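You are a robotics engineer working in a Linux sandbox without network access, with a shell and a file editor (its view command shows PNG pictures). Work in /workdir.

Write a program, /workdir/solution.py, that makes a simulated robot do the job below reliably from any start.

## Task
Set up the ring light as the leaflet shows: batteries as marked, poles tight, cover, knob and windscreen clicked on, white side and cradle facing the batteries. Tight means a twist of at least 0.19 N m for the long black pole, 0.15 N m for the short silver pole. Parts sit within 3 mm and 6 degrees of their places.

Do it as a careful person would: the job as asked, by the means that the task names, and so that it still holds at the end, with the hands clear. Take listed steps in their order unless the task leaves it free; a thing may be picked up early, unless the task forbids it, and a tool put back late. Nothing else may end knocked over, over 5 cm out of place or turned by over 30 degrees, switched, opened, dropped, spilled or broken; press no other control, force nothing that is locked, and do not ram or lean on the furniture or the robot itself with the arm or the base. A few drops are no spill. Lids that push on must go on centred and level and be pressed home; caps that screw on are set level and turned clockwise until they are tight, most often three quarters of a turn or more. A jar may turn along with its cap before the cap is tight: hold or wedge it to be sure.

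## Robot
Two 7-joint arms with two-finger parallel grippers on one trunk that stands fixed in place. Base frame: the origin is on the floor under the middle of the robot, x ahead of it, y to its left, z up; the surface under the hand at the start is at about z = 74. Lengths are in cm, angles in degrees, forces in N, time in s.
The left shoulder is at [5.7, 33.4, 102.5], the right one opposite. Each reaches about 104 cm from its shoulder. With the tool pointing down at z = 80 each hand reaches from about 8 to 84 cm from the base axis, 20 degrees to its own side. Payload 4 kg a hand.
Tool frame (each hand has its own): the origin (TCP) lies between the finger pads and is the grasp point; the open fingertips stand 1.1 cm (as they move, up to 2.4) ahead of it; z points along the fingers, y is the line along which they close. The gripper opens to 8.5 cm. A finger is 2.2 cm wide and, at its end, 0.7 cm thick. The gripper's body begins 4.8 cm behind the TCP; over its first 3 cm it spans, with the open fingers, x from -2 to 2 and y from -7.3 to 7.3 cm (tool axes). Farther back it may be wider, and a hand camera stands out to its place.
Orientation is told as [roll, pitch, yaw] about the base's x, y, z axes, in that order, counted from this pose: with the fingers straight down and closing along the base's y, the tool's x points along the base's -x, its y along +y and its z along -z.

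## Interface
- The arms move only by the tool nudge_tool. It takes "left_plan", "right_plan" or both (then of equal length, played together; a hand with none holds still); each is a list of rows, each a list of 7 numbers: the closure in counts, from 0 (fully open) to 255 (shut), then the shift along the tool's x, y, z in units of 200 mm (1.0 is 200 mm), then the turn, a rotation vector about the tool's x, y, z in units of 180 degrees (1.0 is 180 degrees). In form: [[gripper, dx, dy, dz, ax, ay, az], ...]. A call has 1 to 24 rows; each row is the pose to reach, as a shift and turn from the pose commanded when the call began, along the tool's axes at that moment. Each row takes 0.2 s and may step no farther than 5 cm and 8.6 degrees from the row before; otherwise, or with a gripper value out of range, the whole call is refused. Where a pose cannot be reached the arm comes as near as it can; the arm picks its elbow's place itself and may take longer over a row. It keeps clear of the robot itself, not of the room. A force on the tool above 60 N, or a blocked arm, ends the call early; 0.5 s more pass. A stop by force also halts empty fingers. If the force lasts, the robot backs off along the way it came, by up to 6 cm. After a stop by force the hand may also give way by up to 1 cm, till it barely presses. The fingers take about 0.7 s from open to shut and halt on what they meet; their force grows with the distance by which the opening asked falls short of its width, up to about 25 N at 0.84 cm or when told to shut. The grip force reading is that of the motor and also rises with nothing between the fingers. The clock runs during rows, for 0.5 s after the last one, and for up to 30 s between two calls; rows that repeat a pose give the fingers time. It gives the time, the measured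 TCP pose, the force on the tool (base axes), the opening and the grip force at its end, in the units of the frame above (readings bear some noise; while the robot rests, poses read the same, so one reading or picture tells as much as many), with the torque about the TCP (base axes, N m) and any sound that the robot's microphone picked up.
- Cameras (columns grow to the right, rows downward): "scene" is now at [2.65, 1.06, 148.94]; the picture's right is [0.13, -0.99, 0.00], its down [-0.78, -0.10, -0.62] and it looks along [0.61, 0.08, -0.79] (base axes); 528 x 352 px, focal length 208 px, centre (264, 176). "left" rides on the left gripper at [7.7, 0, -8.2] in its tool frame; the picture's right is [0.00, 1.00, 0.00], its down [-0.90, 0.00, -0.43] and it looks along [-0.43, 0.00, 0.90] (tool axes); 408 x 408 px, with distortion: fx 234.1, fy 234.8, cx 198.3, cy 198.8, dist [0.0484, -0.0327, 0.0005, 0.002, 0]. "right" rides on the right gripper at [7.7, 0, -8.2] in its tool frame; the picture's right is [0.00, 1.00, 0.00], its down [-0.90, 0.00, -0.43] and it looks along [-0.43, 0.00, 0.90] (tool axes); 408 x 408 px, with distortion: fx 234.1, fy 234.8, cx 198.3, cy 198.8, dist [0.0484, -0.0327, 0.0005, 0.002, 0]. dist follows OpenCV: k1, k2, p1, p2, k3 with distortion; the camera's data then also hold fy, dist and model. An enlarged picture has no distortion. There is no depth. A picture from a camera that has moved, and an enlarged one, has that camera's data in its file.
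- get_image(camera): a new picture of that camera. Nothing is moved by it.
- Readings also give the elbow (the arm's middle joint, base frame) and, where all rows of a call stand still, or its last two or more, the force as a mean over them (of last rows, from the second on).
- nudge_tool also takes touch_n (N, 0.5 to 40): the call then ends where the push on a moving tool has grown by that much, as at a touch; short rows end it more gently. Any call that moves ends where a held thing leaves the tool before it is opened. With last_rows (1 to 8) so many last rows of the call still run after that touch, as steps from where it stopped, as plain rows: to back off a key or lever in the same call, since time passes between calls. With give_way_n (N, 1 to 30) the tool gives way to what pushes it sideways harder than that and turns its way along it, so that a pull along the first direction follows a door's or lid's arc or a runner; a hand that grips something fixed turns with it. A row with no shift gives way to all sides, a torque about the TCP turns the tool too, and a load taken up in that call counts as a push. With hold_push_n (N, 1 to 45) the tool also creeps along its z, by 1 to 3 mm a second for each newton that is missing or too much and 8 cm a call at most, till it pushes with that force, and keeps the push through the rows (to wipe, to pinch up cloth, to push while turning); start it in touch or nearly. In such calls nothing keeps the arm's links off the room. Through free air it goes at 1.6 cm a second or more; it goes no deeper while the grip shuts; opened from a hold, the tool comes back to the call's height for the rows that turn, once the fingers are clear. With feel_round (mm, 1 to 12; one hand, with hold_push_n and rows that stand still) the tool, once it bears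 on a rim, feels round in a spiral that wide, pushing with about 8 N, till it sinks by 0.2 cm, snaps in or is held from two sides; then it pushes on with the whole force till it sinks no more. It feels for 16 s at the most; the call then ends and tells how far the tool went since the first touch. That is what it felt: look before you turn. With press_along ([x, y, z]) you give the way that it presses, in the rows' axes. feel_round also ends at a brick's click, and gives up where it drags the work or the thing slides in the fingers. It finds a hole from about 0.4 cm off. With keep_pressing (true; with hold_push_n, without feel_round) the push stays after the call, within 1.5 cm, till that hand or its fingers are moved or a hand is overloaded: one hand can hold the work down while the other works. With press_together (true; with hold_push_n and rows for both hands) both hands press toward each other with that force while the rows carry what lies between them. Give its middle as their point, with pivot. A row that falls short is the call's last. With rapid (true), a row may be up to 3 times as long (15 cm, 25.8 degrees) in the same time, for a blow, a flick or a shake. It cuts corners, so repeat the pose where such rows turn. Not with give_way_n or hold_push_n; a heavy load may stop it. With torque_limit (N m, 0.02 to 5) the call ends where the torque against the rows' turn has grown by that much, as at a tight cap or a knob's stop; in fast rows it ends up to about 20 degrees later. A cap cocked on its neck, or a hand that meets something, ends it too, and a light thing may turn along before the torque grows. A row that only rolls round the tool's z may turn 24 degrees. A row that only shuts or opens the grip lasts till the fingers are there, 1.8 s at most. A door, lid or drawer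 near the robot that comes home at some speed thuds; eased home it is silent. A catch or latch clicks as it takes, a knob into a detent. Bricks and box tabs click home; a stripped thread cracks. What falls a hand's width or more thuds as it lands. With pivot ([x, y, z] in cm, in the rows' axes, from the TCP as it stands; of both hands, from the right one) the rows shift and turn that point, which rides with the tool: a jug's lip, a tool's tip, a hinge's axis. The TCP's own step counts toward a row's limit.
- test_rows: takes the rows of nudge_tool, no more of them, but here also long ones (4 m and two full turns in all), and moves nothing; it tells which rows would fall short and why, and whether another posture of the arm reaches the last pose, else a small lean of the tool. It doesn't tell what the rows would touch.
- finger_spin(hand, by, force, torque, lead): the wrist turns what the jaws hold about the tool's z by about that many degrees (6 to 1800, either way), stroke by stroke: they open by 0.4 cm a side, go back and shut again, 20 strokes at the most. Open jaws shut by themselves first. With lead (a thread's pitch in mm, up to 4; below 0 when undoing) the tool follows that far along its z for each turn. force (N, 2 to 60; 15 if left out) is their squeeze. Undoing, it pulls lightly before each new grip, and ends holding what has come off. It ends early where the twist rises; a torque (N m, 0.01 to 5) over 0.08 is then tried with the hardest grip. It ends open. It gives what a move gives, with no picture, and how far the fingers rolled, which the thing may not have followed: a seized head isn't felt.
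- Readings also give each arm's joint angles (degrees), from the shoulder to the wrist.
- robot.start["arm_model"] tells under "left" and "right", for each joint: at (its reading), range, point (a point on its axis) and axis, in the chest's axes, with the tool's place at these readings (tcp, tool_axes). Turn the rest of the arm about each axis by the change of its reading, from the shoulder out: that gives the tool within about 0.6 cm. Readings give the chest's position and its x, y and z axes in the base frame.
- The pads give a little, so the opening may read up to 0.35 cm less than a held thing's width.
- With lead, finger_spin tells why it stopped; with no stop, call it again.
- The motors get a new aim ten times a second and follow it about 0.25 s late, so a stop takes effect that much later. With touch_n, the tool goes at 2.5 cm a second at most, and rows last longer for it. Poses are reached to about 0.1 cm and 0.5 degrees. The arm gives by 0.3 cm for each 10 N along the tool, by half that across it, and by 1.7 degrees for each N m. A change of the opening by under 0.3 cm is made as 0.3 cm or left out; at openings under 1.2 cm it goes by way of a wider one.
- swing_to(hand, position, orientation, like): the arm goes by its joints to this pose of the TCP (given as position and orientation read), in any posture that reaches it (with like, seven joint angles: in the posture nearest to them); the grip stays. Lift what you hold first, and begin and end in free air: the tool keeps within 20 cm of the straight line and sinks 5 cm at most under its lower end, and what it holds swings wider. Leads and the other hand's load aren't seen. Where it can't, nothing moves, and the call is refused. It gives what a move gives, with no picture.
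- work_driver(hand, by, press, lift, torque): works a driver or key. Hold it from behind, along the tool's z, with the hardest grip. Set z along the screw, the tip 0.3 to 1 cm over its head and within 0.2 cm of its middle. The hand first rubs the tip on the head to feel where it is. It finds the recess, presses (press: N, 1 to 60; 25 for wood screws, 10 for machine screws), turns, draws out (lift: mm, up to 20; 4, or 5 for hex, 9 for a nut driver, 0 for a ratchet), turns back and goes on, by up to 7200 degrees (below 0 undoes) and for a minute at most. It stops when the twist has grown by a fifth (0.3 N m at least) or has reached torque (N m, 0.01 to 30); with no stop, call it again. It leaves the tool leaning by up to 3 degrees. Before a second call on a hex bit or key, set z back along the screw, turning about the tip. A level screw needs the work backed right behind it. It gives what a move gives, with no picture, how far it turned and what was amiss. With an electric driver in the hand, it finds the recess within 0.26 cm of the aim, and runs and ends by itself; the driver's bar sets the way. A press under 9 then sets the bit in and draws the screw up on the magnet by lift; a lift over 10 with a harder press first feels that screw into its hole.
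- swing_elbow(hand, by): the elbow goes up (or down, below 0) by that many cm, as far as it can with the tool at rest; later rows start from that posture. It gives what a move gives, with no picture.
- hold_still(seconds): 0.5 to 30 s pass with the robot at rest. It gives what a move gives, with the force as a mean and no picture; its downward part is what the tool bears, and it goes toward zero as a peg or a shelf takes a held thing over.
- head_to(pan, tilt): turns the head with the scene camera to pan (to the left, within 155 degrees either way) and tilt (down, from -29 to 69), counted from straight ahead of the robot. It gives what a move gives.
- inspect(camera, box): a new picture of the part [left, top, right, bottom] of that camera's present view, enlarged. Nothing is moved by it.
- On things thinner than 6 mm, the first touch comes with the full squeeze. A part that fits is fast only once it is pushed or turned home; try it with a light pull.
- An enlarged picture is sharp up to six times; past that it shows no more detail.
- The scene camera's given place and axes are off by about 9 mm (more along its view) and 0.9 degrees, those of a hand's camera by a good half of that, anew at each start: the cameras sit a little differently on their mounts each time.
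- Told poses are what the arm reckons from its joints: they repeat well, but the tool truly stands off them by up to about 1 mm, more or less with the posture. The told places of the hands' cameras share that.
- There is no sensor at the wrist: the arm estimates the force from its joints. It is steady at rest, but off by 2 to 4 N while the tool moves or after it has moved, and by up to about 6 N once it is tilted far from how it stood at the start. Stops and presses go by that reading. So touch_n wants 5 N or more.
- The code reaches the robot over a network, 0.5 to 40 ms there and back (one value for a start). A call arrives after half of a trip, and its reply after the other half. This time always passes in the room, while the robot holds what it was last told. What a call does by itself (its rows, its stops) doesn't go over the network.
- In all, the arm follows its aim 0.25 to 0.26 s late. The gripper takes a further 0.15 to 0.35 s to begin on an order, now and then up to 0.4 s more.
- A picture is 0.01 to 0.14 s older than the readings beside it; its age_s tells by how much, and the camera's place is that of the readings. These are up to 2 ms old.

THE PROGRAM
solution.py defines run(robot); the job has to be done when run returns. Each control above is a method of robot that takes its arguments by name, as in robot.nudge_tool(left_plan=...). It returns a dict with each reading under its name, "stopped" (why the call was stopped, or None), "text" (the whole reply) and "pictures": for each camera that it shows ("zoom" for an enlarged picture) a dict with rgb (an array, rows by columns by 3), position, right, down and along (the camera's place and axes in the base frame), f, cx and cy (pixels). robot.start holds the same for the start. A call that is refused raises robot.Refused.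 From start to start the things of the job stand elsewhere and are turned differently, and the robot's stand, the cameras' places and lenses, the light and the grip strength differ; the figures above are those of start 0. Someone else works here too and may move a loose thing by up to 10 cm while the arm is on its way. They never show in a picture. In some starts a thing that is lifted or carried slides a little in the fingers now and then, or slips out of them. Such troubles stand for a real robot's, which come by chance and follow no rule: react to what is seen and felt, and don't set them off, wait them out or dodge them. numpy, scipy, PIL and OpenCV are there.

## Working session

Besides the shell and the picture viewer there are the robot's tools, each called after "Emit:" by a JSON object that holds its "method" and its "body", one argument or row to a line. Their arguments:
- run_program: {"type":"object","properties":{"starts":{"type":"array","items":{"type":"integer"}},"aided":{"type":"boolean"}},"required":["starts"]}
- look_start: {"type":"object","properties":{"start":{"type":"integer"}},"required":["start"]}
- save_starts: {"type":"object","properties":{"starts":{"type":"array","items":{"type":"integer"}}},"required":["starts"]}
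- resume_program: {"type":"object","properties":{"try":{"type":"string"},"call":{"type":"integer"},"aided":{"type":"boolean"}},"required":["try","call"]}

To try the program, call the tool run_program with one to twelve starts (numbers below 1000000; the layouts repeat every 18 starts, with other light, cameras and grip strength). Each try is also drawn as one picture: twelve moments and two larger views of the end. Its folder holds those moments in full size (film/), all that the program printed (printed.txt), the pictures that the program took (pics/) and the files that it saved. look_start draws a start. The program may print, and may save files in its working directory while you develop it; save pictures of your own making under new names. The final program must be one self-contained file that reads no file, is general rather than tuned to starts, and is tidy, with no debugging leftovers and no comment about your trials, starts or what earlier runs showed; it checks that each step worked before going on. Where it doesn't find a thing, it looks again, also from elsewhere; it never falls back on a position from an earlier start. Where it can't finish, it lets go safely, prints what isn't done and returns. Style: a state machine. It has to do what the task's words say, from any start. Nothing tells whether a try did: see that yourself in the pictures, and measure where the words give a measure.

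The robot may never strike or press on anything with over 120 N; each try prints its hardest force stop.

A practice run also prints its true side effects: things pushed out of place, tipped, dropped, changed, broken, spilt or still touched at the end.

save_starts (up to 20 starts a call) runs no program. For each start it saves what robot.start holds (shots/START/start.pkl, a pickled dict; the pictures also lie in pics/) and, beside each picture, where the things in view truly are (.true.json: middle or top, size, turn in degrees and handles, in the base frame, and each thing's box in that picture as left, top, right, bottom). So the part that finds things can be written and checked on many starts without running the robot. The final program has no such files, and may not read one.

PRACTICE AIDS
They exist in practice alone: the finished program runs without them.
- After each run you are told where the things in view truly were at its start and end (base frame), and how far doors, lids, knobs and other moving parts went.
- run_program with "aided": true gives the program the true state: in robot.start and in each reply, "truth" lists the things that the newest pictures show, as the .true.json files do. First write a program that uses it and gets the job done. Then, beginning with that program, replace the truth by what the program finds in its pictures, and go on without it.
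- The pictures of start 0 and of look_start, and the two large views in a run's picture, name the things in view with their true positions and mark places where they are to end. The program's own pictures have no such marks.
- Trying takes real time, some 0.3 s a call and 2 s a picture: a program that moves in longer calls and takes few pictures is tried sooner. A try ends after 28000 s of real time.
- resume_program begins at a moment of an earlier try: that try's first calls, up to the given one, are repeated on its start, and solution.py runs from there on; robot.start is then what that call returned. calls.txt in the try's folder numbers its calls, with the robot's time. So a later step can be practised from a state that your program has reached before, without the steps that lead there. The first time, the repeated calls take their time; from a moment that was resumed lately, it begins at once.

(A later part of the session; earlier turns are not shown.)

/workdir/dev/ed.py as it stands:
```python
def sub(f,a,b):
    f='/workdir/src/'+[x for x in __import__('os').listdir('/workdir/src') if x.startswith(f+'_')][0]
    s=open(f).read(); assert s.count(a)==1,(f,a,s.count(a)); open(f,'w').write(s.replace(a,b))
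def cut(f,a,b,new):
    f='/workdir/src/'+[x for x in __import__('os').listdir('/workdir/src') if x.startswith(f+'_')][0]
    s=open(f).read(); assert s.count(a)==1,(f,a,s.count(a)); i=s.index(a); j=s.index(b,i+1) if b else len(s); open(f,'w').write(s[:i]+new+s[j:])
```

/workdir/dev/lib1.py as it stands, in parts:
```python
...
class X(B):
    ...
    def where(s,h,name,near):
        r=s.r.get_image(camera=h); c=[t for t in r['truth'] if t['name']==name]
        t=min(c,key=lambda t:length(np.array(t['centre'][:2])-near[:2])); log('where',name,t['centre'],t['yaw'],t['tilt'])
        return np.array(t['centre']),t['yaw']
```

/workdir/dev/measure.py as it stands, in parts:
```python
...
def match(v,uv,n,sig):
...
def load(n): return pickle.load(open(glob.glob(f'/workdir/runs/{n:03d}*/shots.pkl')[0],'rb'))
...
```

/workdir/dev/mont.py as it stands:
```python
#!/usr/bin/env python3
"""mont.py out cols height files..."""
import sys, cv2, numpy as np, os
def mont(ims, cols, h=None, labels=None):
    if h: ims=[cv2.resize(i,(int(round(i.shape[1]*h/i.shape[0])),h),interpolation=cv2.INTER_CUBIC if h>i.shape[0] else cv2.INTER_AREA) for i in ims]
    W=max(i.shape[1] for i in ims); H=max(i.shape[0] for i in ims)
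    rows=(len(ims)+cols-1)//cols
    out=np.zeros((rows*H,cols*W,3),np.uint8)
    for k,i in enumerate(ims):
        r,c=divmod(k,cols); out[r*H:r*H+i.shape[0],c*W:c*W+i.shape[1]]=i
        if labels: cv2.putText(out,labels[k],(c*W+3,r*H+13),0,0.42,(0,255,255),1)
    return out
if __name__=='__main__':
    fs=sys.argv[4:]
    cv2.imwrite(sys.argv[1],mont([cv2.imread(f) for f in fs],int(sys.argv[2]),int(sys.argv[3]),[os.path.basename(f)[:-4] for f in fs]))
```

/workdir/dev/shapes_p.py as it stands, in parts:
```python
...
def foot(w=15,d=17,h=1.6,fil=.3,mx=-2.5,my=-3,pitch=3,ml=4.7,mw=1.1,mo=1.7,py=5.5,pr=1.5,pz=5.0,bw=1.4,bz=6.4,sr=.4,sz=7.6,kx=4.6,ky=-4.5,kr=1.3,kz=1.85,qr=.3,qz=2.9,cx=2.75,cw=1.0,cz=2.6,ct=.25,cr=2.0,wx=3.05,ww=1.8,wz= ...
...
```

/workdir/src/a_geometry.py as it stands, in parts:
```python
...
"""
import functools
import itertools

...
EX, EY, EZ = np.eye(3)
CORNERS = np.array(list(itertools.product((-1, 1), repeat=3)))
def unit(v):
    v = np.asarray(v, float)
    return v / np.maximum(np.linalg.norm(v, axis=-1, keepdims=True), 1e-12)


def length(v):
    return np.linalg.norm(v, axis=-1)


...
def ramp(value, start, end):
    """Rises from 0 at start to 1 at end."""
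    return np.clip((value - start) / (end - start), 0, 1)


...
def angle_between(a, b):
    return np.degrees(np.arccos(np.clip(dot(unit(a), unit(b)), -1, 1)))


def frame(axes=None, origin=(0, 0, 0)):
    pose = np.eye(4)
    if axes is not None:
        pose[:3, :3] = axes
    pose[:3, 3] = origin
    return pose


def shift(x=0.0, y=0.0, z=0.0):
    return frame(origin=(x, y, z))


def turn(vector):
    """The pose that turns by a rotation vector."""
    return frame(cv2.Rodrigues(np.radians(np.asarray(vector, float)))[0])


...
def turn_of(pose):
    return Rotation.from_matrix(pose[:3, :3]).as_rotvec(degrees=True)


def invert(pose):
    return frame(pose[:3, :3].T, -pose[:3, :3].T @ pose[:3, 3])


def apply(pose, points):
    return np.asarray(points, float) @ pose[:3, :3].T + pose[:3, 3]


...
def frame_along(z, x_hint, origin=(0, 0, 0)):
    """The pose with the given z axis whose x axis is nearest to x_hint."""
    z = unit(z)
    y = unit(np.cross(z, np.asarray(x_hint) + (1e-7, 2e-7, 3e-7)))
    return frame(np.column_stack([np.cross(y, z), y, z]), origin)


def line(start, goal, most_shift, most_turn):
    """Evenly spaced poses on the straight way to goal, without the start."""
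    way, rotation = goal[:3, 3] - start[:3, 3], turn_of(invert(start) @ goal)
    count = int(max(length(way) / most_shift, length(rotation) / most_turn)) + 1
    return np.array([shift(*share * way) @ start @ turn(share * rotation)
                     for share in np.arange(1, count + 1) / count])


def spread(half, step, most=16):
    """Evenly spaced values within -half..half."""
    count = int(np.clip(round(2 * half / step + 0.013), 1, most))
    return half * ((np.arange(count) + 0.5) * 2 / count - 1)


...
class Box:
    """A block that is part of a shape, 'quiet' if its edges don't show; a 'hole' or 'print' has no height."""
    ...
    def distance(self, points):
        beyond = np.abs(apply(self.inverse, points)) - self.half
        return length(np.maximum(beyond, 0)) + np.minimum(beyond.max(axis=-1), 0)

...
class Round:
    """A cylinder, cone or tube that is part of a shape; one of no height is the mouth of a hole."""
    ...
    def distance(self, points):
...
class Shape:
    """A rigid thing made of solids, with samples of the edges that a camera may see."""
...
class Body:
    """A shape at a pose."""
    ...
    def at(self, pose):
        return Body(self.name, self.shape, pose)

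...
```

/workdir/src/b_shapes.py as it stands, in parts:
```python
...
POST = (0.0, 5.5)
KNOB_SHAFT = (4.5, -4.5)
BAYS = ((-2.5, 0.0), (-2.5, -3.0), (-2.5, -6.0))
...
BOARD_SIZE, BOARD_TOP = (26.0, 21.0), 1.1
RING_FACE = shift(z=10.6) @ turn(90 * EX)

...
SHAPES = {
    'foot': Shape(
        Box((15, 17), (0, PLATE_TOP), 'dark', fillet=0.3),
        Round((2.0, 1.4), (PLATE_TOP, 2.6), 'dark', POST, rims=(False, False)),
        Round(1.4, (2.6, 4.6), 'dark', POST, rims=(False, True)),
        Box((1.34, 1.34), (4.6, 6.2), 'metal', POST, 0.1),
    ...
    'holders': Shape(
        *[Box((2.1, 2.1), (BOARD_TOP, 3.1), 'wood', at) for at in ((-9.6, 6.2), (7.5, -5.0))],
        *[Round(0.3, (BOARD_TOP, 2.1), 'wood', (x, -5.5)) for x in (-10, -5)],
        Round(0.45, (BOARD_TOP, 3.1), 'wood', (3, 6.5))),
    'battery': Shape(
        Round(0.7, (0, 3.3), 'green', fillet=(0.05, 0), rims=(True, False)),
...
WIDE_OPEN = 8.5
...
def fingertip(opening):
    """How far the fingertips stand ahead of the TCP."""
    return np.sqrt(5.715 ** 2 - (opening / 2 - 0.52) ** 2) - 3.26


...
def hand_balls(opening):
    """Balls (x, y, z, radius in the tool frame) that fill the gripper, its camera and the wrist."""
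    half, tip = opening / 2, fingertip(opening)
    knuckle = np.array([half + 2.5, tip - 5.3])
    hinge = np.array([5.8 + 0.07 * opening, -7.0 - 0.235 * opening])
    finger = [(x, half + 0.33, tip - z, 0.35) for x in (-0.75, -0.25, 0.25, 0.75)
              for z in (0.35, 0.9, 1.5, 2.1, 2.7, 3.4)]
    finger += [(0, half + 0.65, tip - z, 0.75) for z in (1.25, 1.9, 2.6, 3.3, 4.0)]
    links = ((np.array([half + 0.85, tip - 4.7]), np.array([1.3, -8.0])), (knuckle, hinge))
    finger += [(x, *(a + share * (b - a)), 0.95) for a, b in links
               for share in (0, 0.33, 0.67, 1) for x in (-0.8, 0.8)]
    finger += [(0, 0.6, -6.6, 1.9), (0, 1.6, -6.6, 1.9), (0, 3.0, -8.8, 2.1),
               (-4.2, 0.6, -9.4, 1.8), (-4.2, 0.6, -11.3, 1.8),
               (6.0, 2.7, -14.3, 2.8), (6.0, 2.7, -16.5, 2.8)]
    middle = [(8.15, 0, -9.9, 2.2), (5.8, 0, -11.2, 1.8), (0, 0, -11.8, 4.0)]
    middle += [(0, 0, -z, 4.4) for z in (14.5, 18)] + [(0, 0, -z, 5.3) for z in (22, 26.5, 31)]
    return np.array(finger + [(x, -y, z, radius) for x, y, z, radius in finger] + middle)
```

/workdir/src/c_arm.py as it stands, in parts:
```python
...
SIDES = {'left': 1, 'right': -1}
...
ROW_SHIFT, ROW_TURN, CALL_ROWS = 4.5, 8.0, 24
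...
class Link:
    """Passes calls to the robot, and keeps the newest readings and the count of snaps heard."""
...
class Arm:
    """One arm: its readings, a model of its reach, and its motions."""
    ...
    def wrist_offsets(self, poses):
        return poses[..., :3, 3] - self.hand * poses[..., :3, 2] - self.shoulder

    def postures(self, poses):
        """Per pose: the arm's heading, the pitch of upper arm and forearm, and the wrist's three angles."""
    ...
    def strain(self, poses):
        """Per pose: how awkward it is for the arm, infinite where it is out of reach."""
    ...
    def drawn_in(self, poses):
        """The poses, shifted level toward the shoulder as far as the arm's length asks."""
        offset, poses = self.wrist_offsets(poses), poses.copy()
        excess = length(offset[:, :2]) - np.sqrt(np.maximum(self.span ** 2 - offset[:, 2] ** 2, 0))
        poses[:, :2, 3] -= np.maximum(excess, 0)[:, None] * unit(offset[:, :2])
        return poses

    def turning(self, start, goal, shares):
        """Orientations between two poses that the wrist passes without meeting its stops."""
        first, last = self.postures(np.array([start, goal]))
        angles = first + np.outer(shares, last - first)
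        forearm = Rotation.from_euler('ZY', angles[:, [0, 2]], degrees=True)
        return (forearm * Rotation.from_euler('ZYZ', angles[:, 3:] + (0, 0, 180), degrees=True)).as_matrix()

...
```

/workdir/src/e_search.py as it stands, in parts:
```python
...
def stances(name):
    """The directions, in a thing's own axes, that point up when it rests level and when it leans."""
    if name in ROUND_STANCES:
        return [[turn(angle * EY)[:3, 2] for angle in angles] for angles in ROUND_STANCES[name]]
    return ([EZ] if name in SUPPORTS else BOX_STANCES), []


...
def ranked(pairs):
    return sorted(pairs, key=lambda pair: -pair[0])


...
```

View /workdir/v/a.png

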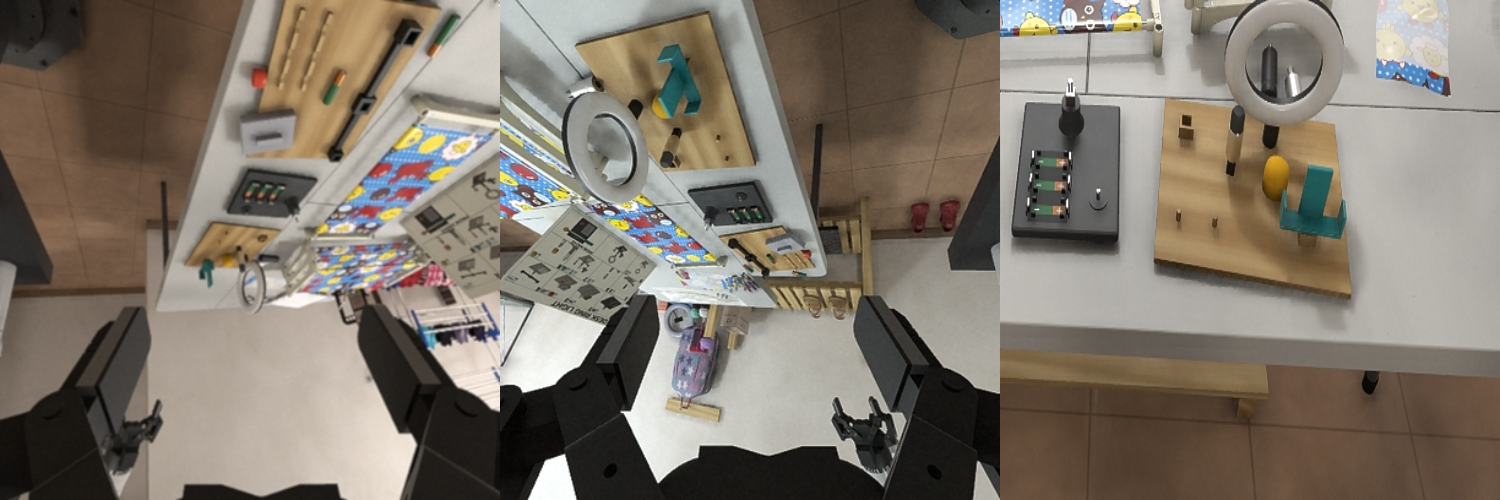

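```bash
cd /workdir && python - <<'E'
import re,collections,numpy as np
T=collections.defaultdict(list);W=collections.defaultdict(list)
for l in open('v/t1a.txt').readlines()+open('v/t1b.txt').readlines():
    m=re.match(r'(.*?) +[\d.]+s sup ([\d.]+)/.*wrong \[(.*?)\]',l)
    if m: T[m[1]].append(float(m[2])); W[m[1]].append(float(m[3] or 0))
for k in T: print(k,min(T[k]),np.median(T[k]),max(T[k]),'wrong',max(W[k][2::3] if k=='battery' else W[k][1::2] if k=='board' else W[k]))
E
grep -h "spin\|feel" -A1 runs/01[2345]_start3/log.txt | cut -c1-420 | head -20; df -h /workdir | tail -1; du -sh runs
```

```text
foot 0.42 0.48 0.65 wrong 0.43
board 0.42 0.56 0.62 wrong 0.44
ring 0.46 0.545 0.61 wrong 0.32
cradle 0.39 0.51 0.57 wrong 0.27
crossbar 0.51 0.6 0.67 wrong 0.48
cover 0.42 0.51 0.62 wrong 0.28
windscreen 0.45 0.58 0.71 wrong 0.39
knob 0.5 0.61 0.65 wrong 0.3
battery 0.38 0.49 0.61 wrong 0.22
black pole 0.5 0.71 0.86 wrong 0.51
microphone 0.54 0.675 0.77 wrong 0.49
silver pole 0.61 0.725 0.81 wrong 0.61
spin      t=457.1 [69.03 -3.03 90.59] [ 0.6 -0.1 49.9] F [ 0.2 -1.5  0.4] M [ 0.03  0.01 -0.07] w 3.88 0.1 q7 -153  {'fingers rolled': 920.0, 'strokes': 6}
   truth ring light foot [63.5, -3.0, 77.8] -90.0 0 {}
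--
spin0.05  t=483.5 [69.01 -3.02 90.53] [  0.   -0.7 153.4] F [ 1.9 -2.7  0. ] M [ 0.2   0.41 -0.06] w 3.84 0.1 q7 -51 {'fingers rolled': 119.0, 'strokes': 3} the twist at the wrist rose to the torque asked for
    stopped: the twist at the wrist rose to the torque asked for
--
spin0.12  t=495.2 [69.01 -3.02 90.53] [  0.   -0.7 148.2] F [ 0.9 -1.7 -0.4] M [0.16 0.19 0.12] w 3.72 0.0 q7 -56 {'fingers rolled': 2.0, 'strokes': 2} the twist at the wrist rose to the torque asked for
    stopped: the twist at the wrist rose to the torque asked for
--
spin0.20  t=507.4 [69.   -3.02 90.54] [  0.   -0.7 141.7] F [ 2.4 -0.9  0.7] M [ 0.05  0.32 -0.07] w 3.72 0.0 q7 -63 {'fingers rolled': 1.0, 'strokes': 2} the twist at the wrist rose to the torque asked for
    stopped: the twist at the wrist rose to the torque asked for
--
spin0.30  t=519.4 [68.99 -3.   90.55] [  0.   -0.7 131.1] F [ 1.7 -1.1  0. ] M [ 0.03  0.42 -0.03] w 3.72 0.0 q7 -73 {'fingers rolled': 2.0, 'strokes': 2} the twist at the wrist rose to the torque asked for
    stopped: the twist at the wrist rose to the torque asked for
--
spin0.40  t=531.2 [68.97 -2.96 90.54] [  0.   -0.8 124. ] F [ 1.2 -2.5  0.4] M [0.27 0.44 0.06] w 3.64 0.1 q7 -80 {'fingers rolled': 2.0, 'strokes': 2} the twist at the wrist rose to the torque asked for
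    stopped: the twist at the wrist rose to the torque asked for
--
spin0.55  t=542.7 [68.97 -2.94 90.56] [ -0.1  -0.7 120. ] F [ 1.2 -1.7  0.8] M [0.05 0.23 0.03] w 3.72 0.1 q7 -84 {'fingers rolled': 1.0, 'strokes': 2} the twist at the wrist rose to the torque asked for
    stopped: the twist at the wrist rose to the torque asked for
/dev/vda        252G  2.2G   79G   3% /
779M	runs
```

```bash
cd /workdir && cat > src/g_motion.py <<'E'


# ----------------------------------------------------------------------------- moving without collisions

LEAST_GAP = 0.04
BULK_MARGIN = 0.4
CRUISE_HEIGHT = TABLE_HEIGHT + 13


@functools.lru_cache(maxsize=256)
def padded_hand(opening):
    """The hand's balls, with a margin on all but the fingers."""
    balls = hand_balls(opening).copy()
    balls[balls[:, 3] > 0.9, 3] += BULK_MARGIN
    return balls


def placed_balls(body):
    return np.column_stack([apply(body.pose, body.shape.balls[:, :3]), body.shape.balls[:, 3]])


def clearance(bodies, poses, balls, most=1.0, floor=TABLE_HEIGHT):
    """Per pose: the least gap between the balls that ride with it and the bodies or the floor."""
    points = (balls[:, :3] @ poses[:, :3, :3].transpose(0, 2, 1) + poses[:, None, :3, 3]).reshape(-1, 3)
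    radii = np.tile(balls[:, 3], len(poses))
    gaps = np.minimum(points[:, 2] - radii - floor, most)
    low, high = (np.ascontiguousarray(points.T + side * (radii + most)) for side in (-1, 1))
    for body in bodies:
        corners = apply(body.pose, np.where(CORNERS < 0, body.shape.low, body.shape.high))[:, :, None]
        near = np.flatnonzero(np.all((high > corners.min(axis=0)) & (low < corners.max(axis=0)), axis=0))
        local = apply(invert(body.pose), points[near])
        for solid in body.shape.solids if len(near) else ():
            close = local[:, 2] - radii[near] < solid.pose[2, 3] + np.abs(solid.pose[2, :3]) @ solid.half + most
            index = near[close]
            gaps[index] = np.minimum(gaps[index], solid.distance(local[close]) - radii[index])
    return gaps.reshape(len(poses), len(balls)).min(axis=1)


def path_over(arm, start, goal, vias):
    """Closely spaced poses from start over some points to goal; the hand turns between the first and last."""
    ends = arm.drawn_in(np.array([frame(start[:3, :3], vias[0]), frame(goal[:3, :3], vias[-1])]))
    points = np.array([start[:3, 3], *vias, goal[:3, 3]])
    legs = length(np.diff(points, axis=0)) + 1e-3
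    shares = np.array([0, 0, *np.cumsum(legs[1:-1]) / legs[1:-1].sum(), 1])
    wrist_turn = np.abs(np.diff(arm.postures(ends), axis=0)).sum()
    effort = np.cumsum([0, *np.maximum(legs / 0.9, np.diff(shares) * wrist_turn / 2.5)])
    samples = np.linspace(0, effort[-1], int(effort[-1]) + 2)
    poses = np.tile(np.eye(4), (len(samples), 1, 1))
    poses[:, :3, 3] = np.column_stack([np.interp(samples, effort, column) for column in points.T])
    poses[:, :3, :3] = arm.turning(*ends, np.interp(samples, effort, shares))
    return arm.drawn_in(poses)


def detours(start, goal, cruise):
    """Lists of points to pass between two poses, the most direct first."""
    a, b = start[:3, 3], goal[:3, 3]
    lowest = max(a[2], b[2])
    if min(a[2], b[2]) > cruise:
        yield [a, b]
    heights = [max(lowest, cruise) + rise for rise in (0, 5, 10, 16, 24)]
    if length((b - a)[:2]) < 7 and length(turn_of(invert(start) @ goal)) < 50:
        heights.insert(0, lowest)
    for bow, height in itertools.product((0, 10, 20), heights):
        yield [(*a[:2], height), (*(a + b)[:2] / 2 - (bow, 0), height), (*b[:2], height)]
    dice = np.random.default_rng(0)
    for _ in range(40):
        yield [np.append(point[:2] + dice.normal(0, 6, 2), dice.choice(heights)) for point in (a, b)]


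def arm_gaps(arm, poses, other):
    """Per pose: the gap between an arm's hand and forearm and the other arm."""
    bearing, _, fore = np.radians(arm.postures(poses)[:, :3]).T
    wrist = arm.shoulder + arm.wrist_offsets(poses)
    along = np.column_stack([np.sin(fore) * np.cos(bearing), np.sin(fore) * np.sin(bearing), np.cos(fore)])
    spine = np.vstack([np.linspace(poses[:, :3, 3], wrist, 5), np.linspace(wrist, wrist - arm.fore * along, 5)])
    balls = other.balls()[::3]
    return (length(spine[:, :, None] - balls[:, :3]) - balls[:, 3]).min(axis=(0, 2)) - 9


def routes(arm, start, goal, bodies, balls, other=None):
    """Yields free routes as poses one row apart, roomy ones first; rows are short where it is narrow."""
    hang = max((balls[:, 3] - balls[:, :3] @ pose[2, :3]).max() for pose in (start, goal))
    narrow = []
    for vias in detours(start, goal, CRUISE_HEIGHT + hang):
        poses = path_over(arm, start, goal, vias)
        if np.isfinite(arm.strain(poses)[3:-1]).all():
            gaps = clearance(bodies, poses, balls, 3.0)
            if other:
                gaps = np.minimum(gaps, arm_gaps(arm, poses, other))
            easing = 0.1 * np.arange(len(poses)) - 0.3
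            if np.all(gaps > np.minimum(1.8, np.minimum(gaps[0] + easing, gaps[-1] + easing[::-1]))):
                yield paced(poses, gaps)
            elif gaps.min() > min(0.35, gaps[0] - 0.05, gaps[-1] - 0.05):
                narrow.append((gaps.min() - np.maximum(1.8 - gaps, 0).sum() / 20, paced(poses, gaps)))
    yield from (route for _, route in ranked(narrow))


def paced(poses, gaps):
    kept = [0]
    for index in range(1, len(poses) - 1):
        step = invert(poses[kept[-1]]) @ poses[index + 1]
        allowed = np.clip(1.5 * gaps[max(kept[-1] - 2, 0):index + 5].min(), 1, ROW_SHIFT)
        if length(step[:3, 3]) > allowed or np.trace(step) < 2 + 2 * np.cos(np.radians(ROW_TURN)):
            kept.append(index)
    return poses[[*kept[1:], -1]]


def way_out(arm, pose, width, part, bodies):
    """The roomiest opening and poses by which the hand gets clear of a part that it holds; None if there is none."""
    along = apply(invert(pose), placed_balls(part)[:, :3])
    depth = fingertip(width) + 1.8 - along[np.abs(along[:, 0]) < 2.2, 2].min(initial=fingertip(width))
    back, options = -pose[:3, 2], []
    for bother, way in enumerate((back, unit(back + EZ), EZ, back + pose[:3, 0] / 2, back - pose[:3, 0] / 2)):
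        poses = arm.drawn_in(np.array([pose, *line(pose, shift(*depth * way) @ pose, 0.7, ROW_TURN)]))
        if np.isfinite(arm.strain(poses[1:])).all():
            for gap in (1.1, 0.8, 0.55, 0.35, 2.0, 3.0) if width else (0,):
                opening = round(min(width + 2 * gap, WIDE_OPEN), 1)
                gaps = clearance([*bodies, part] if width else bodies, poses, padded_hand(opening))
                if gaps.min() > -0.1 and gaps[1:].min() > 0:
                    options.append((min(gaps[1:].min(), 0.9) - 0.04 * gap - 0.1 * bother, (opening, poses)))
        if options and ranked(options)[0][0] > 0.25:
            break
    return ranked(options)[0][1] if options else None
E
cat > src/h_grips.py <<'E'


# ----------------------------------------------------------------------------- choosing grips

def ring_pinches():
    for angle in np.arange(-112.5, 113, 22.5):
        outward = turn(angle * EY)[:3, 2]
        point, lever = RING_FACE[:3, 3] + 6.7 * outward, 0.8 * abs(outward[0])
        for side in (-1, 1):
            yield point, side * EY, 2.2, lever
            if angle % 45 == 0:
                yield point, side * outward, 2.65, lever + 2


# Where a part may be pinched: the point, the line of closing, the width there and how poor a hold it is.
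PINCHES = {
    'foot': [((*POST, 5.6), side * axis, 1.34, 0) for axis in (EX, EY) for side in (-1, 1)],
    'battery': [((0, 0, 2.5), EY, 1.4, 0), ((0, 0, 2.5), EZ, 5.0, 1), ((0, 0, 2.5), -EZ, 5.0, 1)],
    'cover': [((0, 0, 2.65), EX, 1.2, 0), ((0, 0, 2.65), EY, 4.3, 0.8), ((0, 0, 1.2), EX, 6.8, 1.5)],
    'knob': [((0, 0, 1.2), EY, 2.4, 0), ((0, 0, 0.9), EZ, 1.8, 1), ((0, 0, 0.9), -EZ, 1.8, 1)],
    'crossbar': [((0, 0, 1.15), EY, 2.8, 0)] + [((x, 0, 0.75), axis, width, 1.5) for x in (-3.0, 3.0)
                                                for axis, width in ((EY, 1.15), (EZ, 1.0), (-EZ, 1.0))],
    'black pole': [((0, 0, 5.5), EY, 2.5, 0.1), ((0, 0, 3.5), EY, 2.5, 0)],
    'silver pole': [((0, 0, 3.9), EY, 2.5, 0.1), ((0, 0, 2.5), EY, 2.5, 0)],
    'microphone': [((0, 0, 5.0), turn(angle * EZ)[:3, 1], 2.1, 0) for angle in range(0, 90, 15)],
    'cradle': [((0, 0.45, 7.6), side * axis, width, flaw)
               for axis, width, flaw in ((EY, 0.6, 0), (EX, 3.1, 0.8)) for side in (-1, 1)],
    'windscreen': [((0, 0, 1.7), EY, 3.4, 0)],
    'ring': list(ring_pinches()),
}
# How many turns about its z axis leave a part the same; round parts are tried at 24.
SYMMETRY = {'foot': 1, 'cradle': 1, 'ring': 1, 'cover': 2, 'crossbar': 2, 'microphone': 4}
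# How far the fingertips reach past the pinched point and sit beside it, and how poor a hold that is.
BITES = [(reach, beside, flaw + abs(beside)) for reach, flaw in ((1.7, 0), (0.95, 0.2), (0.53, 0.7))
         for beside in (0, -0.55, 0.55)]


def spins(name):
    count = SYMMETRY.get(name, 24)
    return np.array([turn(360 * index / count * EZ) for index in range(count)])


@functools.cache
def grips(name):
    """The tool poses, in a part's own axes, at which the hand fits round it; their widths and flaws."""
    part, found = Body(name, SHAPES[name], frame()), []
    for point, closing, width, flaw in PINCHES[name]:
        approach = -EX if abs(closing[2]) > 0.99 else unit(np.cross(np.cross(closing, -EZ), closing))
        pinch = frame_along(approach, np.cross(closing, approach), point)
        tilts = range(0, 360, 360 if abs(closing[2]) > 0.99 and name not in SYMMETRY else 15)
        options = [(pinch @ turn(tilt * EY) @ shift(beside, 0, reach - fingertip(width)), width, flaw + poor)
                   for tilt in tilts for reach, beside, poor in BITES]
        gaps = clearance([part], np.array([option[0] for option in options]), hand_balls(width + 0.7), floor=-99)
        found += itertools.compress(options, gaps > 0.12)
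    return tuple(np.array(column) for column in zip(*found))


def pose_costs(arms, bodies, poses, openings, lift=0.0):
    """Per arm and tool pose: how awkward and cramped it is; infinite if the hand can't come, lift or leave."""
    costs = np.full((len(arms), len(poses)), np.inf)
    index = np.flatnonzero(poses[:, 2, 2] < 0.3)
    for cost, arm in zip(costs, arms if len(index) else ()):
        cost[index] = np.maximum(arm.strain(poses[index]), arm.strain(shift(z=lift) @ poses[index]))
    costs += angle_between(poses[:, :3, 2], -EZ) / 70
    for rise, back in ((0, 0), (0.5, 0), (lift, 0), (0, 2.5), (0, 5)):
        for opening in np.unique(openings):
            index = np.flatnonzero(np.isfinite(costs).any(axis=0) & (openings == opening))
            gaps = clearance(bodies, shift(z=rise) @ poses[index] @ shift(z=-back), padded_hand(opening), 0.8)
            costs[:, index] += np.where(gaps > LEAST_GAP, (rise + back > 0) * ramp(gaps, 0.8, 0) ** 2, np.inf)
    return costs


class Holds:
    """All ways to hold a part that is at some pose: the tool poses by grip and spin, and their costs by arm."""

    def __init__(self, arms, bodies, part, lift, wanted=True):
        grip_poses, widths, _ = grips(part.name)
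        pose = part.pose if part.name in SYMMETRY else frame_along(part.pose[:3, 2], EZ + EX / 99, part.pose[:3, 3])
        self.part, self.lift = part, lift
        self.poses = pose @ spins(part.name) @ grip_poses[:, None]
        self.costs = np.full((len(arms), *self.poses.shape[:2]), np.inf)
        wanted, count = np.broadcast_to(wanted, len(widths)), self.poses.shape[1]
        self.costs[:, wanted] = pose_costs(arms, bodies, self.poses[wanted].reshape(-1, 4, 4),
                                           np.repeat(widths[wanted] + 0.7, count), lift).reshape(len(arms), -1, count)

    @property
    def usable(self):
        return np.isfinite(self.costs).any(axis=(0, 2))


def transfer_costs(source, target):
    """Per arm and grip: the cost of taking a part from one pose to another."""
    return source.costs.min(axis=2) + target.costs.min(axis=2) + grips(source.part.name)[2]


@dataclasses.dataclass
class Transfer:
    """One arm picks a part up and puts it down, in its seat (final) or for a better grip."""
    arm: Arm
    part: Body
    width: float
    grip: np.ndarray
    lift: float
    target: np.ndarray
    held: np.ndarray
    final: bool = False


class Planner:
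    """Finds transfers that bring parts to their seats."""

    def __init__(self, arms, bodies, whim=0.0):
        self.arms, self.bodies, self.whim = arms, bodies, whim

    def around(self, part):
        return [body for body in self.bodies if body is not part]

    def holds(self, part, pose, lift, wanted=True):
        return Holds(self.arms, self.around(part), part.at(pose), lift, wanted)

    def transfer(self, part, source, target):
        """The cheapest transfer between two poses whose ways are all free."""
        bodies, (_, widths, _) = self.around(part), grips(part.name)
        whims = self.whim * np.random.default_rng().random((len(self.arms), len(widths)))
        for _ in range(12):
            costs = transfer_costs(source, target) + whims
            number, grip = np.unravel_index(costs.argmin(), costs.shape)
            if np.isinf(costs[number, grip]):
                break
            arm, ends = self.arms[number], []
            for holds in (source, target):
                spin = holds.costs[number, grip].argmin()
                if way_out(arm, holds.poses[grip, spin], widths[grip], holds.part, bodies):
                    ends.append(holds.poses[grip, spin])
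                else:
                    holds.costs[number][resembles(holds.poses, holds.poses[grip, spin])] += 1.5
            if len(ends) == 2:
                held = invert(ends[1]) @ target.part.pose
                balls = np.vstack([padded_hand(widths[grip]), placed_balls(part.at(held))])
                start, goal = (shift(z=holds.lift) @ end for holds, end in zip((source, target), ends))
                if next(routes(arm, start, goal, bodies, balls), None) is not None:
                    self.cost = costs[number, grip]  # dev
                    return Transfer(arm, part, widths[grip], invert(part.pose) @ ends[0], source.lift,
                                    target.part.pose, held)
                for holds, end in zip((source, target), ends):
                    holds.costs[number][resembles(holds.poses, end)] += 1.5
        return None

    def resting_poses(self, part):
        """Groups of poses in which a part could be put down for a while, the handiest group first."""
        bodies, yaws = self.around(part), [turn(angle * EZ) for angle in range(0, 360, 45)]
        if part.name in HOLDERS:
            return [[body.pose @ shift(*at, BOARD_TOP) @ yaw for yaw in yaws[::2 if part.name == 'cradle' else 1]]
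                    for body in bodies if body.name == 'holders' for at in HOLDERS[part.name]]
        boards = [body for body in bodies if body.name == 'board']
        grid = [(x, y, BOARD_TOP) for x in spread(BOARD_SIZE[0] / 2 - 3, 1.5) for y in spread(BOARD_SIZE[1] / 2 - 3, 1.5)]
        spots = np.vstack([apply(board.pose, grid) for board in boards])
        room = np.min([body.distance(spots + height * EZ) - height / 5 for body in bodies if body not in boards
                       for height in (0.5, 5, 10)], axis=0)
        merit = np.minimum(room, 6) - np.max([length(spots - arm.shoulder) for arm in self.arms], axis=0) / 6
        groups = []
        for _ in range(4):
            spot = spots[merit.argmax()]
            merit -= 5 * ramp(length(spots - spot), 20, 0)
            poses = []
            for up in stances(part.name)[0]:
                stance = invert(frame_along(up, EX)) @ shift(*-part.shape.centre)
                balls = placed_balls(part.at(stance))
                poses += [shift(*spot + (balls[:, 3] - balls[:, 2]).max() * EZ) @ yaw @ stance
                          for yaw in yaws[:1 if part.name not in SYMMETRY and abs(up[2]) > 0.99 else 8]
                          if up[2] > -0.5 and not (up[2] > 0.5 and part.name in ('battery', 'microphone'))]
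            groups.append(poses)
        return groups

    def has_room(self, part, pose):
        others = [body for body in self.around(part)
                  if body.name != 'board' and not (body.name == 'holders' and part.name in HOLDERS)]
        return clearance(others, pose[None], part.shape.balls)[0] > 0.7

    def staged(self, part, source, seat, keep_from=None):
        """A transfer to a resting pose from which the part gets to its seat well."""
        options = []
        for group in self.resting_poses(part) if source.usable.any() else ():
            for pose in group:
                if self.has_room(part, pose) and (keep_from is None or part.at(pose).distance(keep_from) > 9):
                    rest = self.holds(part, pose, source.lift, source.usable | seat.usable)
                    onward = min(transfer_costs(rest, seat).min(), 30 - 10 * pose[2, 2])
                    options.append((-transfer_costs(source, rest).min() - onward, rest))
            if options and ranked(options)[0][0] > -6:
                break
        for merit, rest in ranked(options)[:5]:
            helps = merit > -20 or keep_from is not None or rest.part.pose[2, 2] > part.pose[2, 2] + 0.5
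            transfer = helps and self.transfer(part, source, rest)
            if transfer:
                return transfer
        return None

    def bring(self, part, goal, hover, keep_from=None):
        """The next transfer on a part's way to its seat; with keep_from, one that only takes it away from there."""
        source = self.holds(part, part.pose, 2.8 if part.name in HOLDERS else 1.8)
        seat = self.holds(part, goal, hover)
        transfer = keep_from is None and self.transfer(part, source, seat)
        if transfer:
            return dataclasses.replace(transfer, final=True)
        return self.staged(part, source, seat, keep_from) if keep_from is not None or seat.usable.any() else None


def resembles(poses, pose):
    """Per pose: whether it is turned by less than 10 degrees from the given one."""
    return np.einsum('...ij,ij->...', poses[..., :3, :3], pose[:3, :3]) > 1 + 2 * np.cos(np.radians(10))
E
python - <<'E'
exec(open('dev/ed.py').read())
sub('a','import functools\n','import dataclasses\nimport functools\n')
sub('b',"RING_FACE = ","HOLDERS = {'ring': ((3, 6.5), (-5, -5.5), (-10, -5.5)), 'cradle': ((-9.6, 6.2), (7.5, -5.0))}\nRING_FACE = ")
cut('b',"        *[Box((2.1, 2.1), (BOARD_TOP, 3.1)","    'battery': Shape(","""        *[Box((2.1, 2.1), (BOARD_TOP, 3.1), 'wood', at) for at in HOLDERS['cradle']],
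        *[Round(0.3, (BOARD_TOP, 2.1), 'wood', at) for at in HOLDERS['ring'][1:]],
        Round(0.45, (BOARD_TOP, 3.1), 'wood', HOLDERS['ring'][0])),
""")
E
cat > dev/p1.py <<'E'
exec(open('/workdir/dev/ds.py').read())
ST=[('battery',shift(*b,2.33)@turn(90*EY)@shift(z=-2.5),2) for b in BAYS]+[('cover',shift(-2.5,-3,1.6),2.3),('knob',shift(*KNOB_SHAFT,1.9),2),('crossbar',shift(*POST,4.6),3.8),('black pole',shift(*POST,6.2),2.2),('silver pole',shift(*POST,13.25),2.2),('cradle',shift(-10.5,5.5,5),2.8),('microphone',shift(10.5,5.5,5),2.8),('windscreen',shift(10.5,5.5,11.2),3),('ring',shift(*POST,18.3),2.8)]
for s in map(int,sys.argv[1:]):
    d=pickle.load(open(glob.glob(f'/workdir/runs/01[678]_start{s+18}/shots.pkl')[0],'rb'))
    class R: start=d['start']
    link=Link(R); arms=[Arm(link,k) for k in SIDES]
    B=[Body(n,SHAPES[n],p) for n,p in pickle.load(open(f'v/layout{s}.pkl','rb'))]; foot=B[0]
    back=max(placed_balls(b)[:,0].max()+(8 if b.name=='board' else 3) for b in B)
    B.append(Body('behind',Shape(Box((40,160),(0,12),'any')),shift(back+20,0,74)))
    if s in(13,16,17): foot.pose=shift(-4.5 if s<17 else -2.7)@foot.pose
    done=[]; out=[]
    for name,seat,hover in ST:
        part=[b for b in B if b.name==name and b not in done][0]; done.append(part); t=time.time(); txt=''
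        for i in range(3):
            P=Planner(arms,B); T=P.bring(part,foot.pose@seat,hover)
            if not T: txt+=' FAIL'; break
            txt+=' %s%.0f>%.0f/%.1f'%(T.arm.side[0].upper(),angle_between((part.pose@T.grip)[:3,2],-EZ),angle_between((T.target@invert(T.held))[:3,2],-EZ),P.cost)
            part.pose=T.target
            if T.final: break
        part.pose=foot.pose@seat; out.append(name[:3]+txt+(' %.0fs'%(time.time()-t) if time.time()-t>2 else ''))
    print(s,'|'.join(out),flush=True)
E
python dev/p1.py 0 1 2 3 4 5 6 7 8 > v/a.txt 2>&1 & python dev/p1.py 9 10 11 12 13 14 15 16 17 > v/b.txt 2>&1; wait; cat v/a.txt v/b.txt
```

```text
0 bat L0>0/3.1 L0>1/0.9 3s|bat L15>15/2.1|bat L1>1/1.7 L15>15/2.2 3s|cov R0>0/0.8|kno L9>30/1.1|cro L0>0/0.5|bla L0>0/0.0|sil FAIL|cra L30>30/1.1|mic L30>30/2.3|win R0>0/0.2|rin L30>30/1.1
1 bat L0>0/2.0 R0>1/1.0 2s|bat L6>30/2.1|bat L14>0/2.3 L15>15/2.3|cov L0>0/0.8|kno L0>0/0.2|cro L0>0/0.4|bla R15>75/2.1|sil L15>15/0.6|cra L15>15/0.7|mic R15>15/1.6|win R15>15/1.1|rin R30>30/1.2
2 bat L1>1/1.0|bat L30>30/2.4|bat L15>15/2.2|cov L0>0/0.8|kno R1>0/0.7 R45>45/2.3 3s|cro L0>0/0.5|bla R15>15/2.3 L30>60/2.3|sil L0>0/0.0|cra L15>15/0.7|mic L0>0/0.0|win L0>0/0.2|rin R45>45/1.6
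3 bat R15>15/3.7 R0>1/1.6|bat L15>15/2.2|bat L15>15/2.2|cov L0>0/0.8|kno L40>0/0.9|cro L15>15/1.4|bla R0>0/0.0|sil L15>15/0.4|cra L45>45/1.6|mic R0>0/0.0|win R2>0/0.4|rin L45>45/2.0
4 bat L0>1/1.6|bat R8>15/2.2|bat L30>30/2.4|cov R0>0/0.8|kno L0>0/0.2|cro L0>0/0.4|bla R0>0/1.2|sil FAIL|cra R15>15/0.7|mic R33>60/3.8|win R0>0/0.3|rin R30>30/1.2
5 bat L0>15/2.7 L0>1/1.0|bat L15>15/2.2|bat L2>15/2.1|cov L10>0/1.5|kno L0>0/0.3|cro L0>0/0.4|bla L0>0/0.0|sil R17>45/1.1|cra L15>15/0.7|mic L30>30/1.5|win FAIL|rin L45>45/1.8
6 bat L1>1/1.0|bat L15>15/2.2|bat L1>0/1.8 L15>15/2.3|cov L0>0/0.9|kno L6>45/1.5|cro L0>0/0.4|bla L30>30/1.3|sil FAIL|cra L15>15/0.6|mic L15>15/0.5|win R30>30/1.2|rin L45>45/1.6
7 bat L0>1/1.0|bat L15>15/2.1|bat L1>0/2.0 L15>15/2.1|cov R0>0/0.8|kno L24>15/1.0|cro L0>0/0.7|bla L30>30/1.5|sil R0>0/0.3|cra R0>0/0.3|mic L26>21/3.8 L45>45/2.4 2s|win R15>15/0.7|rin R30>30/1.1
8 bat L1>1/1.0|bat FAIL|bat FAIL|cov L0>0/0.8|kno L0>0/0.3|cro L0>0/0.5|bla R0>0/0.2|sil R0>0/0.0|cra R0>0/0.3|mic FAIL|win R17>15/1.4|rin R29>30/1.1 L30>30/1.6
9 bat R0>0/1.0|bat L0>0/1.1|bat L0>0/3.3|cov L8>0/1.5|kno L15>15/0.9|cro L0>0/0.4|bla FAIL|sil R15>75/2.1|cra R0>0/0.2|mic R0>0/0.2|win L0>0/0.1|rin R15>15/0.7
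10 bat R30>30/2.5|bat L0>1/1.2|bat FAIL|cov L0>0/0.8|kno L0>0/0.2|cro L0>0/0.4|bla FAIL|sil L0>0/0.0|cra R0>0/0.3|mic L0>0/0.0|win R0>0/0.2|rin R15>15/0.7
11 bat L0>0/0.8|bat L1>0/2.6|bat L0>0/2.7|cov L0>0/0.8|kno L23>15/1.0|cro L0>0/0.8|bla R30>30/2.1|sil FAIL|cra R0>0/0.2|mic FAIL|win L45>45/1.8|rin R60>60/6.5
12 bat L0>1/1.0|bat L15>15/2.3|bat L12>30/2.6|cov L11>0/1.2|kno L45>45/5.0|cro L0>0/0.5|bla R29>45/1.3|sil L0>0/0.1|cra L15>15/0.7|mic L30>30/1.2|win L21>15/1.2 R30>60/2.1|rin L45>45/1.8
13 bat R29>1/2.4|bat L18>30/2.3|bat L15>15/2.2|cov L0>0/0.8|kno L0>0/1.0|cro L15>15/1.0|bla R30>60/2.1|sil R15>15/2.4|cra R15>15/1.6|mic R0>0/0.0|win R8>30/0.7|rin L60>60/2.9
14 bat L0>1/1.0|bat L15>15/2.0|bat L15>15/2.2|cov L0>0/0.8|kno L0>0/0.2|cro L0>0/0.5|bla L15>15/0.5|sil L0>0/0.0|cra L15>15/0.7|mic L0>0/0.8|win L30>60/1.9|rin R60>60/2.3
15 bat L1>1/1.1|bat L15>15/2.1|bat L15>15/2.1|cov L0>0/0.9|kno R26>15/1.0|cro L0>0/0.4|bla R30>60/2.0|sil R60>60/3.4|cra L15>15/0.6|mic R0>0/0.0|win L45>45/1.8|rin L30>30/1.1
16 bat L1>1/1.3|bat L15>15/2.1|bat L15>15/2.4|cov L0>0/0.8|kno L0>0/0.8|cro L15>15/1.0|bla R0>0/0.2|sil L15>75/2.1|cra R15>15/1.8|mic FAIL|win FAIL|rin R30>30/1.9
17 bat L1>1/1.0|bat L15>15/2.1|bat L14>15/2.6 R15>15/2.1|cov L0>0/0.8|kno R45>45/2.5|cro L0>0/0.5|bla FAIL|sil FAIL|cra L45>45/1.6|mic R15>15/0.7|win R17>15/1.0|rin R60>60/2.3
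```

```bash
cd /workdir && python - <<'E'
exec(open('dev/ed.py').read())
sub('b',"(0, half + 0.65, tip - z, 0.75) for z in (1.25, 1.9, 2.6, 3.3, 4.0)","(0, half + 0.7, tip - z, 0.7) for z in (1.35, 1.95, 2.6, 3.3, 4.0)")
sub('h',"hand_balls(width + 0.7)","hand_balls(width + 0.6)")
sub('h',"widths[wanted] + 0.7","widths[wanted] + 0.6")
sub('g',"(1.1, 0.8, 0.55, 0.35, 2.0, 3.0)","(1.1, 0.8, 0.55, 0.4, 0.3, 2.0, 3.0)")
sub('h','''

def resembles(''','''
    def clear_way(self, part, goal, hover, goals):
        """A transfer that takes aside the loose part that bars this one's way; goals holds each loose part's seat."""
        for place in (part.centre, part.at(goal).centre):
            near = ranked((-other.distance(place), other) for other in goals if other is not part)
            for _, other in near[:3]:
                if Planner(self.arms, self.around(other)).bring(part, goal, hover):
                    transfer = self.bring(other, goals[other], hover, keep_from=place)
                    if transfer:
                        return transfer
        return None


def resembles(''')
sub('h','''        seat = self.holds(part, goal, hover)
''','''        seat = self.holds(part, goal, hover)
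''')
s=open('dev/p1.py').read()
s=s.replace("T=P.bring(part,foot.pose@seat,hover)","T=P.bring(part,foot.pose@seat,hover) or P.clear_way(part,foot.pose@seat,hover,{b:foot.pose@x[1] for b in B for x in ST if x[0]==b.name and b not in done})")
s=s.replace("txt+=' %s%.0f>","txt+=' ('+T.part.name+')' if T.part is not part else ''; txt+=' %s%.0f>").replace("(part.pose@T.grip)","(T.part.pose@T.grip)").replace("part.pose=T.target","T.part.pose=T.target").replace("range(3):","range(4):")
open('dev/p1.py','w').write(s)
E
cat > dev/p1.sh <<'E'
cd /workdir; python dev/p1.py 0 1 2 3 4 5 6 7 8 > v/a.txt 2>&1 & python dev/p1.py 9 10 11 12 13 14 15 16 17 > v/b.txt 2>&1; wait; cat v/a.txt v/b.txt
E
bash dev/p1.sh | sed -E 's/\|[a-z]{3} [LR][0-9]+>[0-9]+\/[01]\.[0-9]\|/|/g;s/\|[a-z]{3} [LR][0-9]+>[0-9]+\/[01]\.[0-9]\|/|/g;s/\|[a-z]{3} [LR][0-9]+>[0-9]+\/[01]\.[0-9]\|/|/g'
```

```text
0 bat L0>0/3.1 L0>1/0.9 3s|bat L1>0/1.9 L0>1/1.0 3s|sil (ring) R0>0/0.2 R15>105/4.6 3s|rin L30>30/1.0
1 bat L0>0/1.9 R0>1/1.0 3s|bat L30>30/4.3|bla R15>75/2.1|rin R30>30/1.2
2 bat L1>1/1.0|kno R1>0/0.6 R45>45/2.3 2s|bla R15>15/2.3 L30>60/2.3 3s|rin R45>45/1.6
3 bat R15>15/3.7 R0>1/1.6 3s|cra L45>45/1.6|rin L45>45/2.0
4 bat L0>1/1.6|sil (ring) R0>0/0.3 R15>105/6.2 3s|mic R15>75/2.6|rin R30>30/1.2
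5 bat L0>15/2.7 L0>1/1.0 3s|cra L15>15/0.7|win (ring) R0>0/0.3 R21>21/1.7 L45>45/1.8|rin L30>30/2.7
6 bat L1>1/1.0|bat L1>0/1.8 L0>1/1.3 2s|sil (ring) R0>0/0.3 R15>105/4.1 2s|win (ring) R0>0/0.1 R30>30/1.2 18s|rin L45>45/1.5
7 bat L0>1/1.0|bat L1>0/1.9 R0>1/1.0 3s|mic L26>21/3.8 L45>45/2.4 2s|rin R30>30/1.1
8 bat L1>1/1.1|bat FAIL 5s|bat FAIL 5s|mic (ring) R14>15/0.6 R30>30/2.8 L15>75/2.5 2s|rin L30>30/1.1
9 bat R0>0/1.0|bat L0>0/3.1|bla (ring) R0>0/0.2 R0>0/0.1 3s|sil R15>75/2.1|win (ring) R0>0/0.0 L0>0/0.2|rin R15>15/0.5
10 bat R30>30/2.5|bat FAIL 9s|bla (ring) R0>0/0.3 R15>15/0.8 L15>75/1.9 6s|sil R30>30/10.1 L0>0/0.0 9s|cra (ring) R0>0/0.2 R0>0/0.3|rin L30>30/1.0
11 bat L0>0/0.8|bat L1>0/2.7|bat L0>0/2.6|bla R30>30/2.0|sil (ring) R15>15/1.8 R15>15/0.5|mic FAIL|win (ring) R0>0/0.2 R30>30/1.2 13s|rin L30>30/1.0
12 bat L0>1/1.0|bat L12>30/2.5|kno L45>45/5.0|win L21>15/1.2 R30>60/2.1|rin L45>45/1.8
13 bat R29>1/2.4|bla R15>75/2.2|sil R15>15/2.4|rin L60>60/2.9
14 bat L0>1/1.0|cra L15>15/0.7|rin R60>60/2.3
15 bat L1>1/1.1|bla R30>60/2.0|sil R60>60/3.3|rin L30>30/1.1
16 bat L1>1/1.3|bat L15>15/2.2|sil L15>75/2.1|mic (ring) R0>0/0.3 R15>15/1.3 L0>0/0.4 R15>75/2.6 6s|win FAIL 35s|rin R45>45/1.7
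17 bat L1>1/1.0|bat L14>14/2.3 R1>1/1.1 3s|kno R45>45/2.5|bla (ring) R0>0/0.6 (ring) R0>0/0.6 (ring) R0>0/0.6 (ring) R0>0/0.6 13s|sil (ring) R0>0/0.6 R15>105/3.6|cra L30>30/2.7|mic R15>15/2.3|rin L30>30/2.2
```

```bash
cd /workdir && cat > dev/p2.py <<'E'
import sys; sys.argv=['x']
exec(open('/workdir/dev/p1.py').read())
def load(s):
    d=pickle.load(open(glob.glob(f'/workdir/runs/01[678]_start{s+18}/shots.pkl')[0],'rb'))
    class R: start=d['start']
    link=Link(R); arms=[Arm(link,k) for k in SIDES]
    B=[Body(n,SHAPES[n],p) for n,p in pickle.load(open(f'v/layout{s}.pkl','rb'))]
    back=max(placed_balls(b)[:,0].max()+(8 if b.name=='board' else 3) for b in B)
    B.append(Body('behind',Shape(Box((40,160),(0,12),'any')),shift(back+20,0,74)))
    return arms,B
E
python - <<'E'
exec(open('dev/p2.py').read())
for s in(8,3):
    arms,B=load(s); foot=B[0]; b=[x for x in B if x.name=='battery']; b[0].pose=foot.pose@ST[0][1]
    P=Planner(arms,B); H=P.holds(b[1],foot.pose@ST[1][1],2); print(H.usable.sum(),H.costs.min())
    i=np.unravel_index(H.costs.argmin(),H.costs.shape); T=H.poses[i[1:]]; print(invert(foot.pose)@T)
    for r,k in((0,0),(.5,0),(2,0),(0,2.5)): print([(x.name,float(clearance([x],(shift(z=r)@T@shift(z=-k))[None],padded_hand(2.0))[0].round(2))) for x in(foot,b[0])])
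    print(way_out(arms[i[0]],T,1.4,H.part,P.around(b[1])) is None)
E
```

```text
16 0.2883659804998273
[[-1.   -0.    0.   -2.5 ]
 [ 0.    1.    0.   -3.01]
 [-0.    0.   -1.    4.25]
 [ 0.    0.    0.    1.  ]]
[('foot', 0.21), ('battery', 0.15)]
[('foot', 0.7), ('battery', 0.47)]
[('foot', 1.0), ('battery', 1.0)]
[('foot', 1.0), ('battery', 1.0)]
False
16 0.3018068580038483
[[ 1.   -0.    0.   -2.5 ]
 [ 0.   -1.   -0.01 -2.98]
 [-0.    0.01 -1.    4.25]
 [ 0.    0.    0.    1.  ]]
[('foot', 0.2), ('battery', 0.13)]
[('foot', 0.7), ('battery', 0.45)]
[('foot', 1.0), ('battery', 1.0)]
[('foot', 1.0), ('battery', 1.0)]
False
```

```bash
cd /workdir && python - <<'E'
exec(open('dev/p2.py').read())
for s in(8,10):
    arms,B=load(s); foot=B[0]; b=[x for x in B if x.name=='battery']
    for j in(1,2):
        b[j-1].pose=foot.pose@ST[j-1][1]
        P=Planner(arms,B); H=P.holds(b[j],foot.pose@ST[j][1],2); S=P.holds(b[j],b[j].pose,1.8); print(s,j,H.usable.sum(),H.costs.min(),S.usable.sum(),S.costs.min(),transfer_costs(S,H).min())
        for X in(S,H):
            i=np.unravel_index(X.costs.argmin(),X.costs.shape); T=X.poses[i[1:]]; print('  ',i[0],T[:3,3],way_out(arms[i[0]],T,grips('battery')[1][i[1]],X.part,P.around(b[j])) is None)
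        balls=np.vstack([padded_hand(1.4),placed_balls(b[j].at(invert(T)@H.part.pose))]); print(clearance(P.around(b[j]),(shift(z=2)@T)[None],balls))
        print([(x.name,float(clearance([x],T[None],padded_hand(2.0))[0].round(2))) for x in B if clearance([x],T[None],padded_hand(2.0))[0]<1],B[-1].pose[:3,3])
E
```

```text
8 1 16 0.2883659804998273 0 inf inf
   0 [63.65 45.16 74.68] True
   0 [68.53  2.84 78.16] False
[0.89]
[('foot', 0.21), ('battery', 0.15)] [108.58   0.    74.  ]
8 2 15 0.5399586005413821 0 inf inf
   0 [63.67 33.63 75.78] True
   0 [71.53  2.76 78.22] False
[0.89]
[('foot', 0.17), ('battery', 0.22)] [108.58   0.    74.  ]
10 1 17 0.25430098864506706 20 0.07700633964797486 1.031840025096965
   0 [58.06 42.76 76.62] False
   0 [57.9  -0.08 78.23] False
[0.89]
[('foot', 0.21), ('battery', 0.16)] [99.51  0.   74.  ]
10 2 17 0.2571717058412739 0 inf inf
   0 [67.69 14.59 74.46] True
   0 [60.86  0.4  78.22] False
[0.89]
[('foot', 0.21), ('battery', 0.16)] [99.51  0.   74.  ]
```

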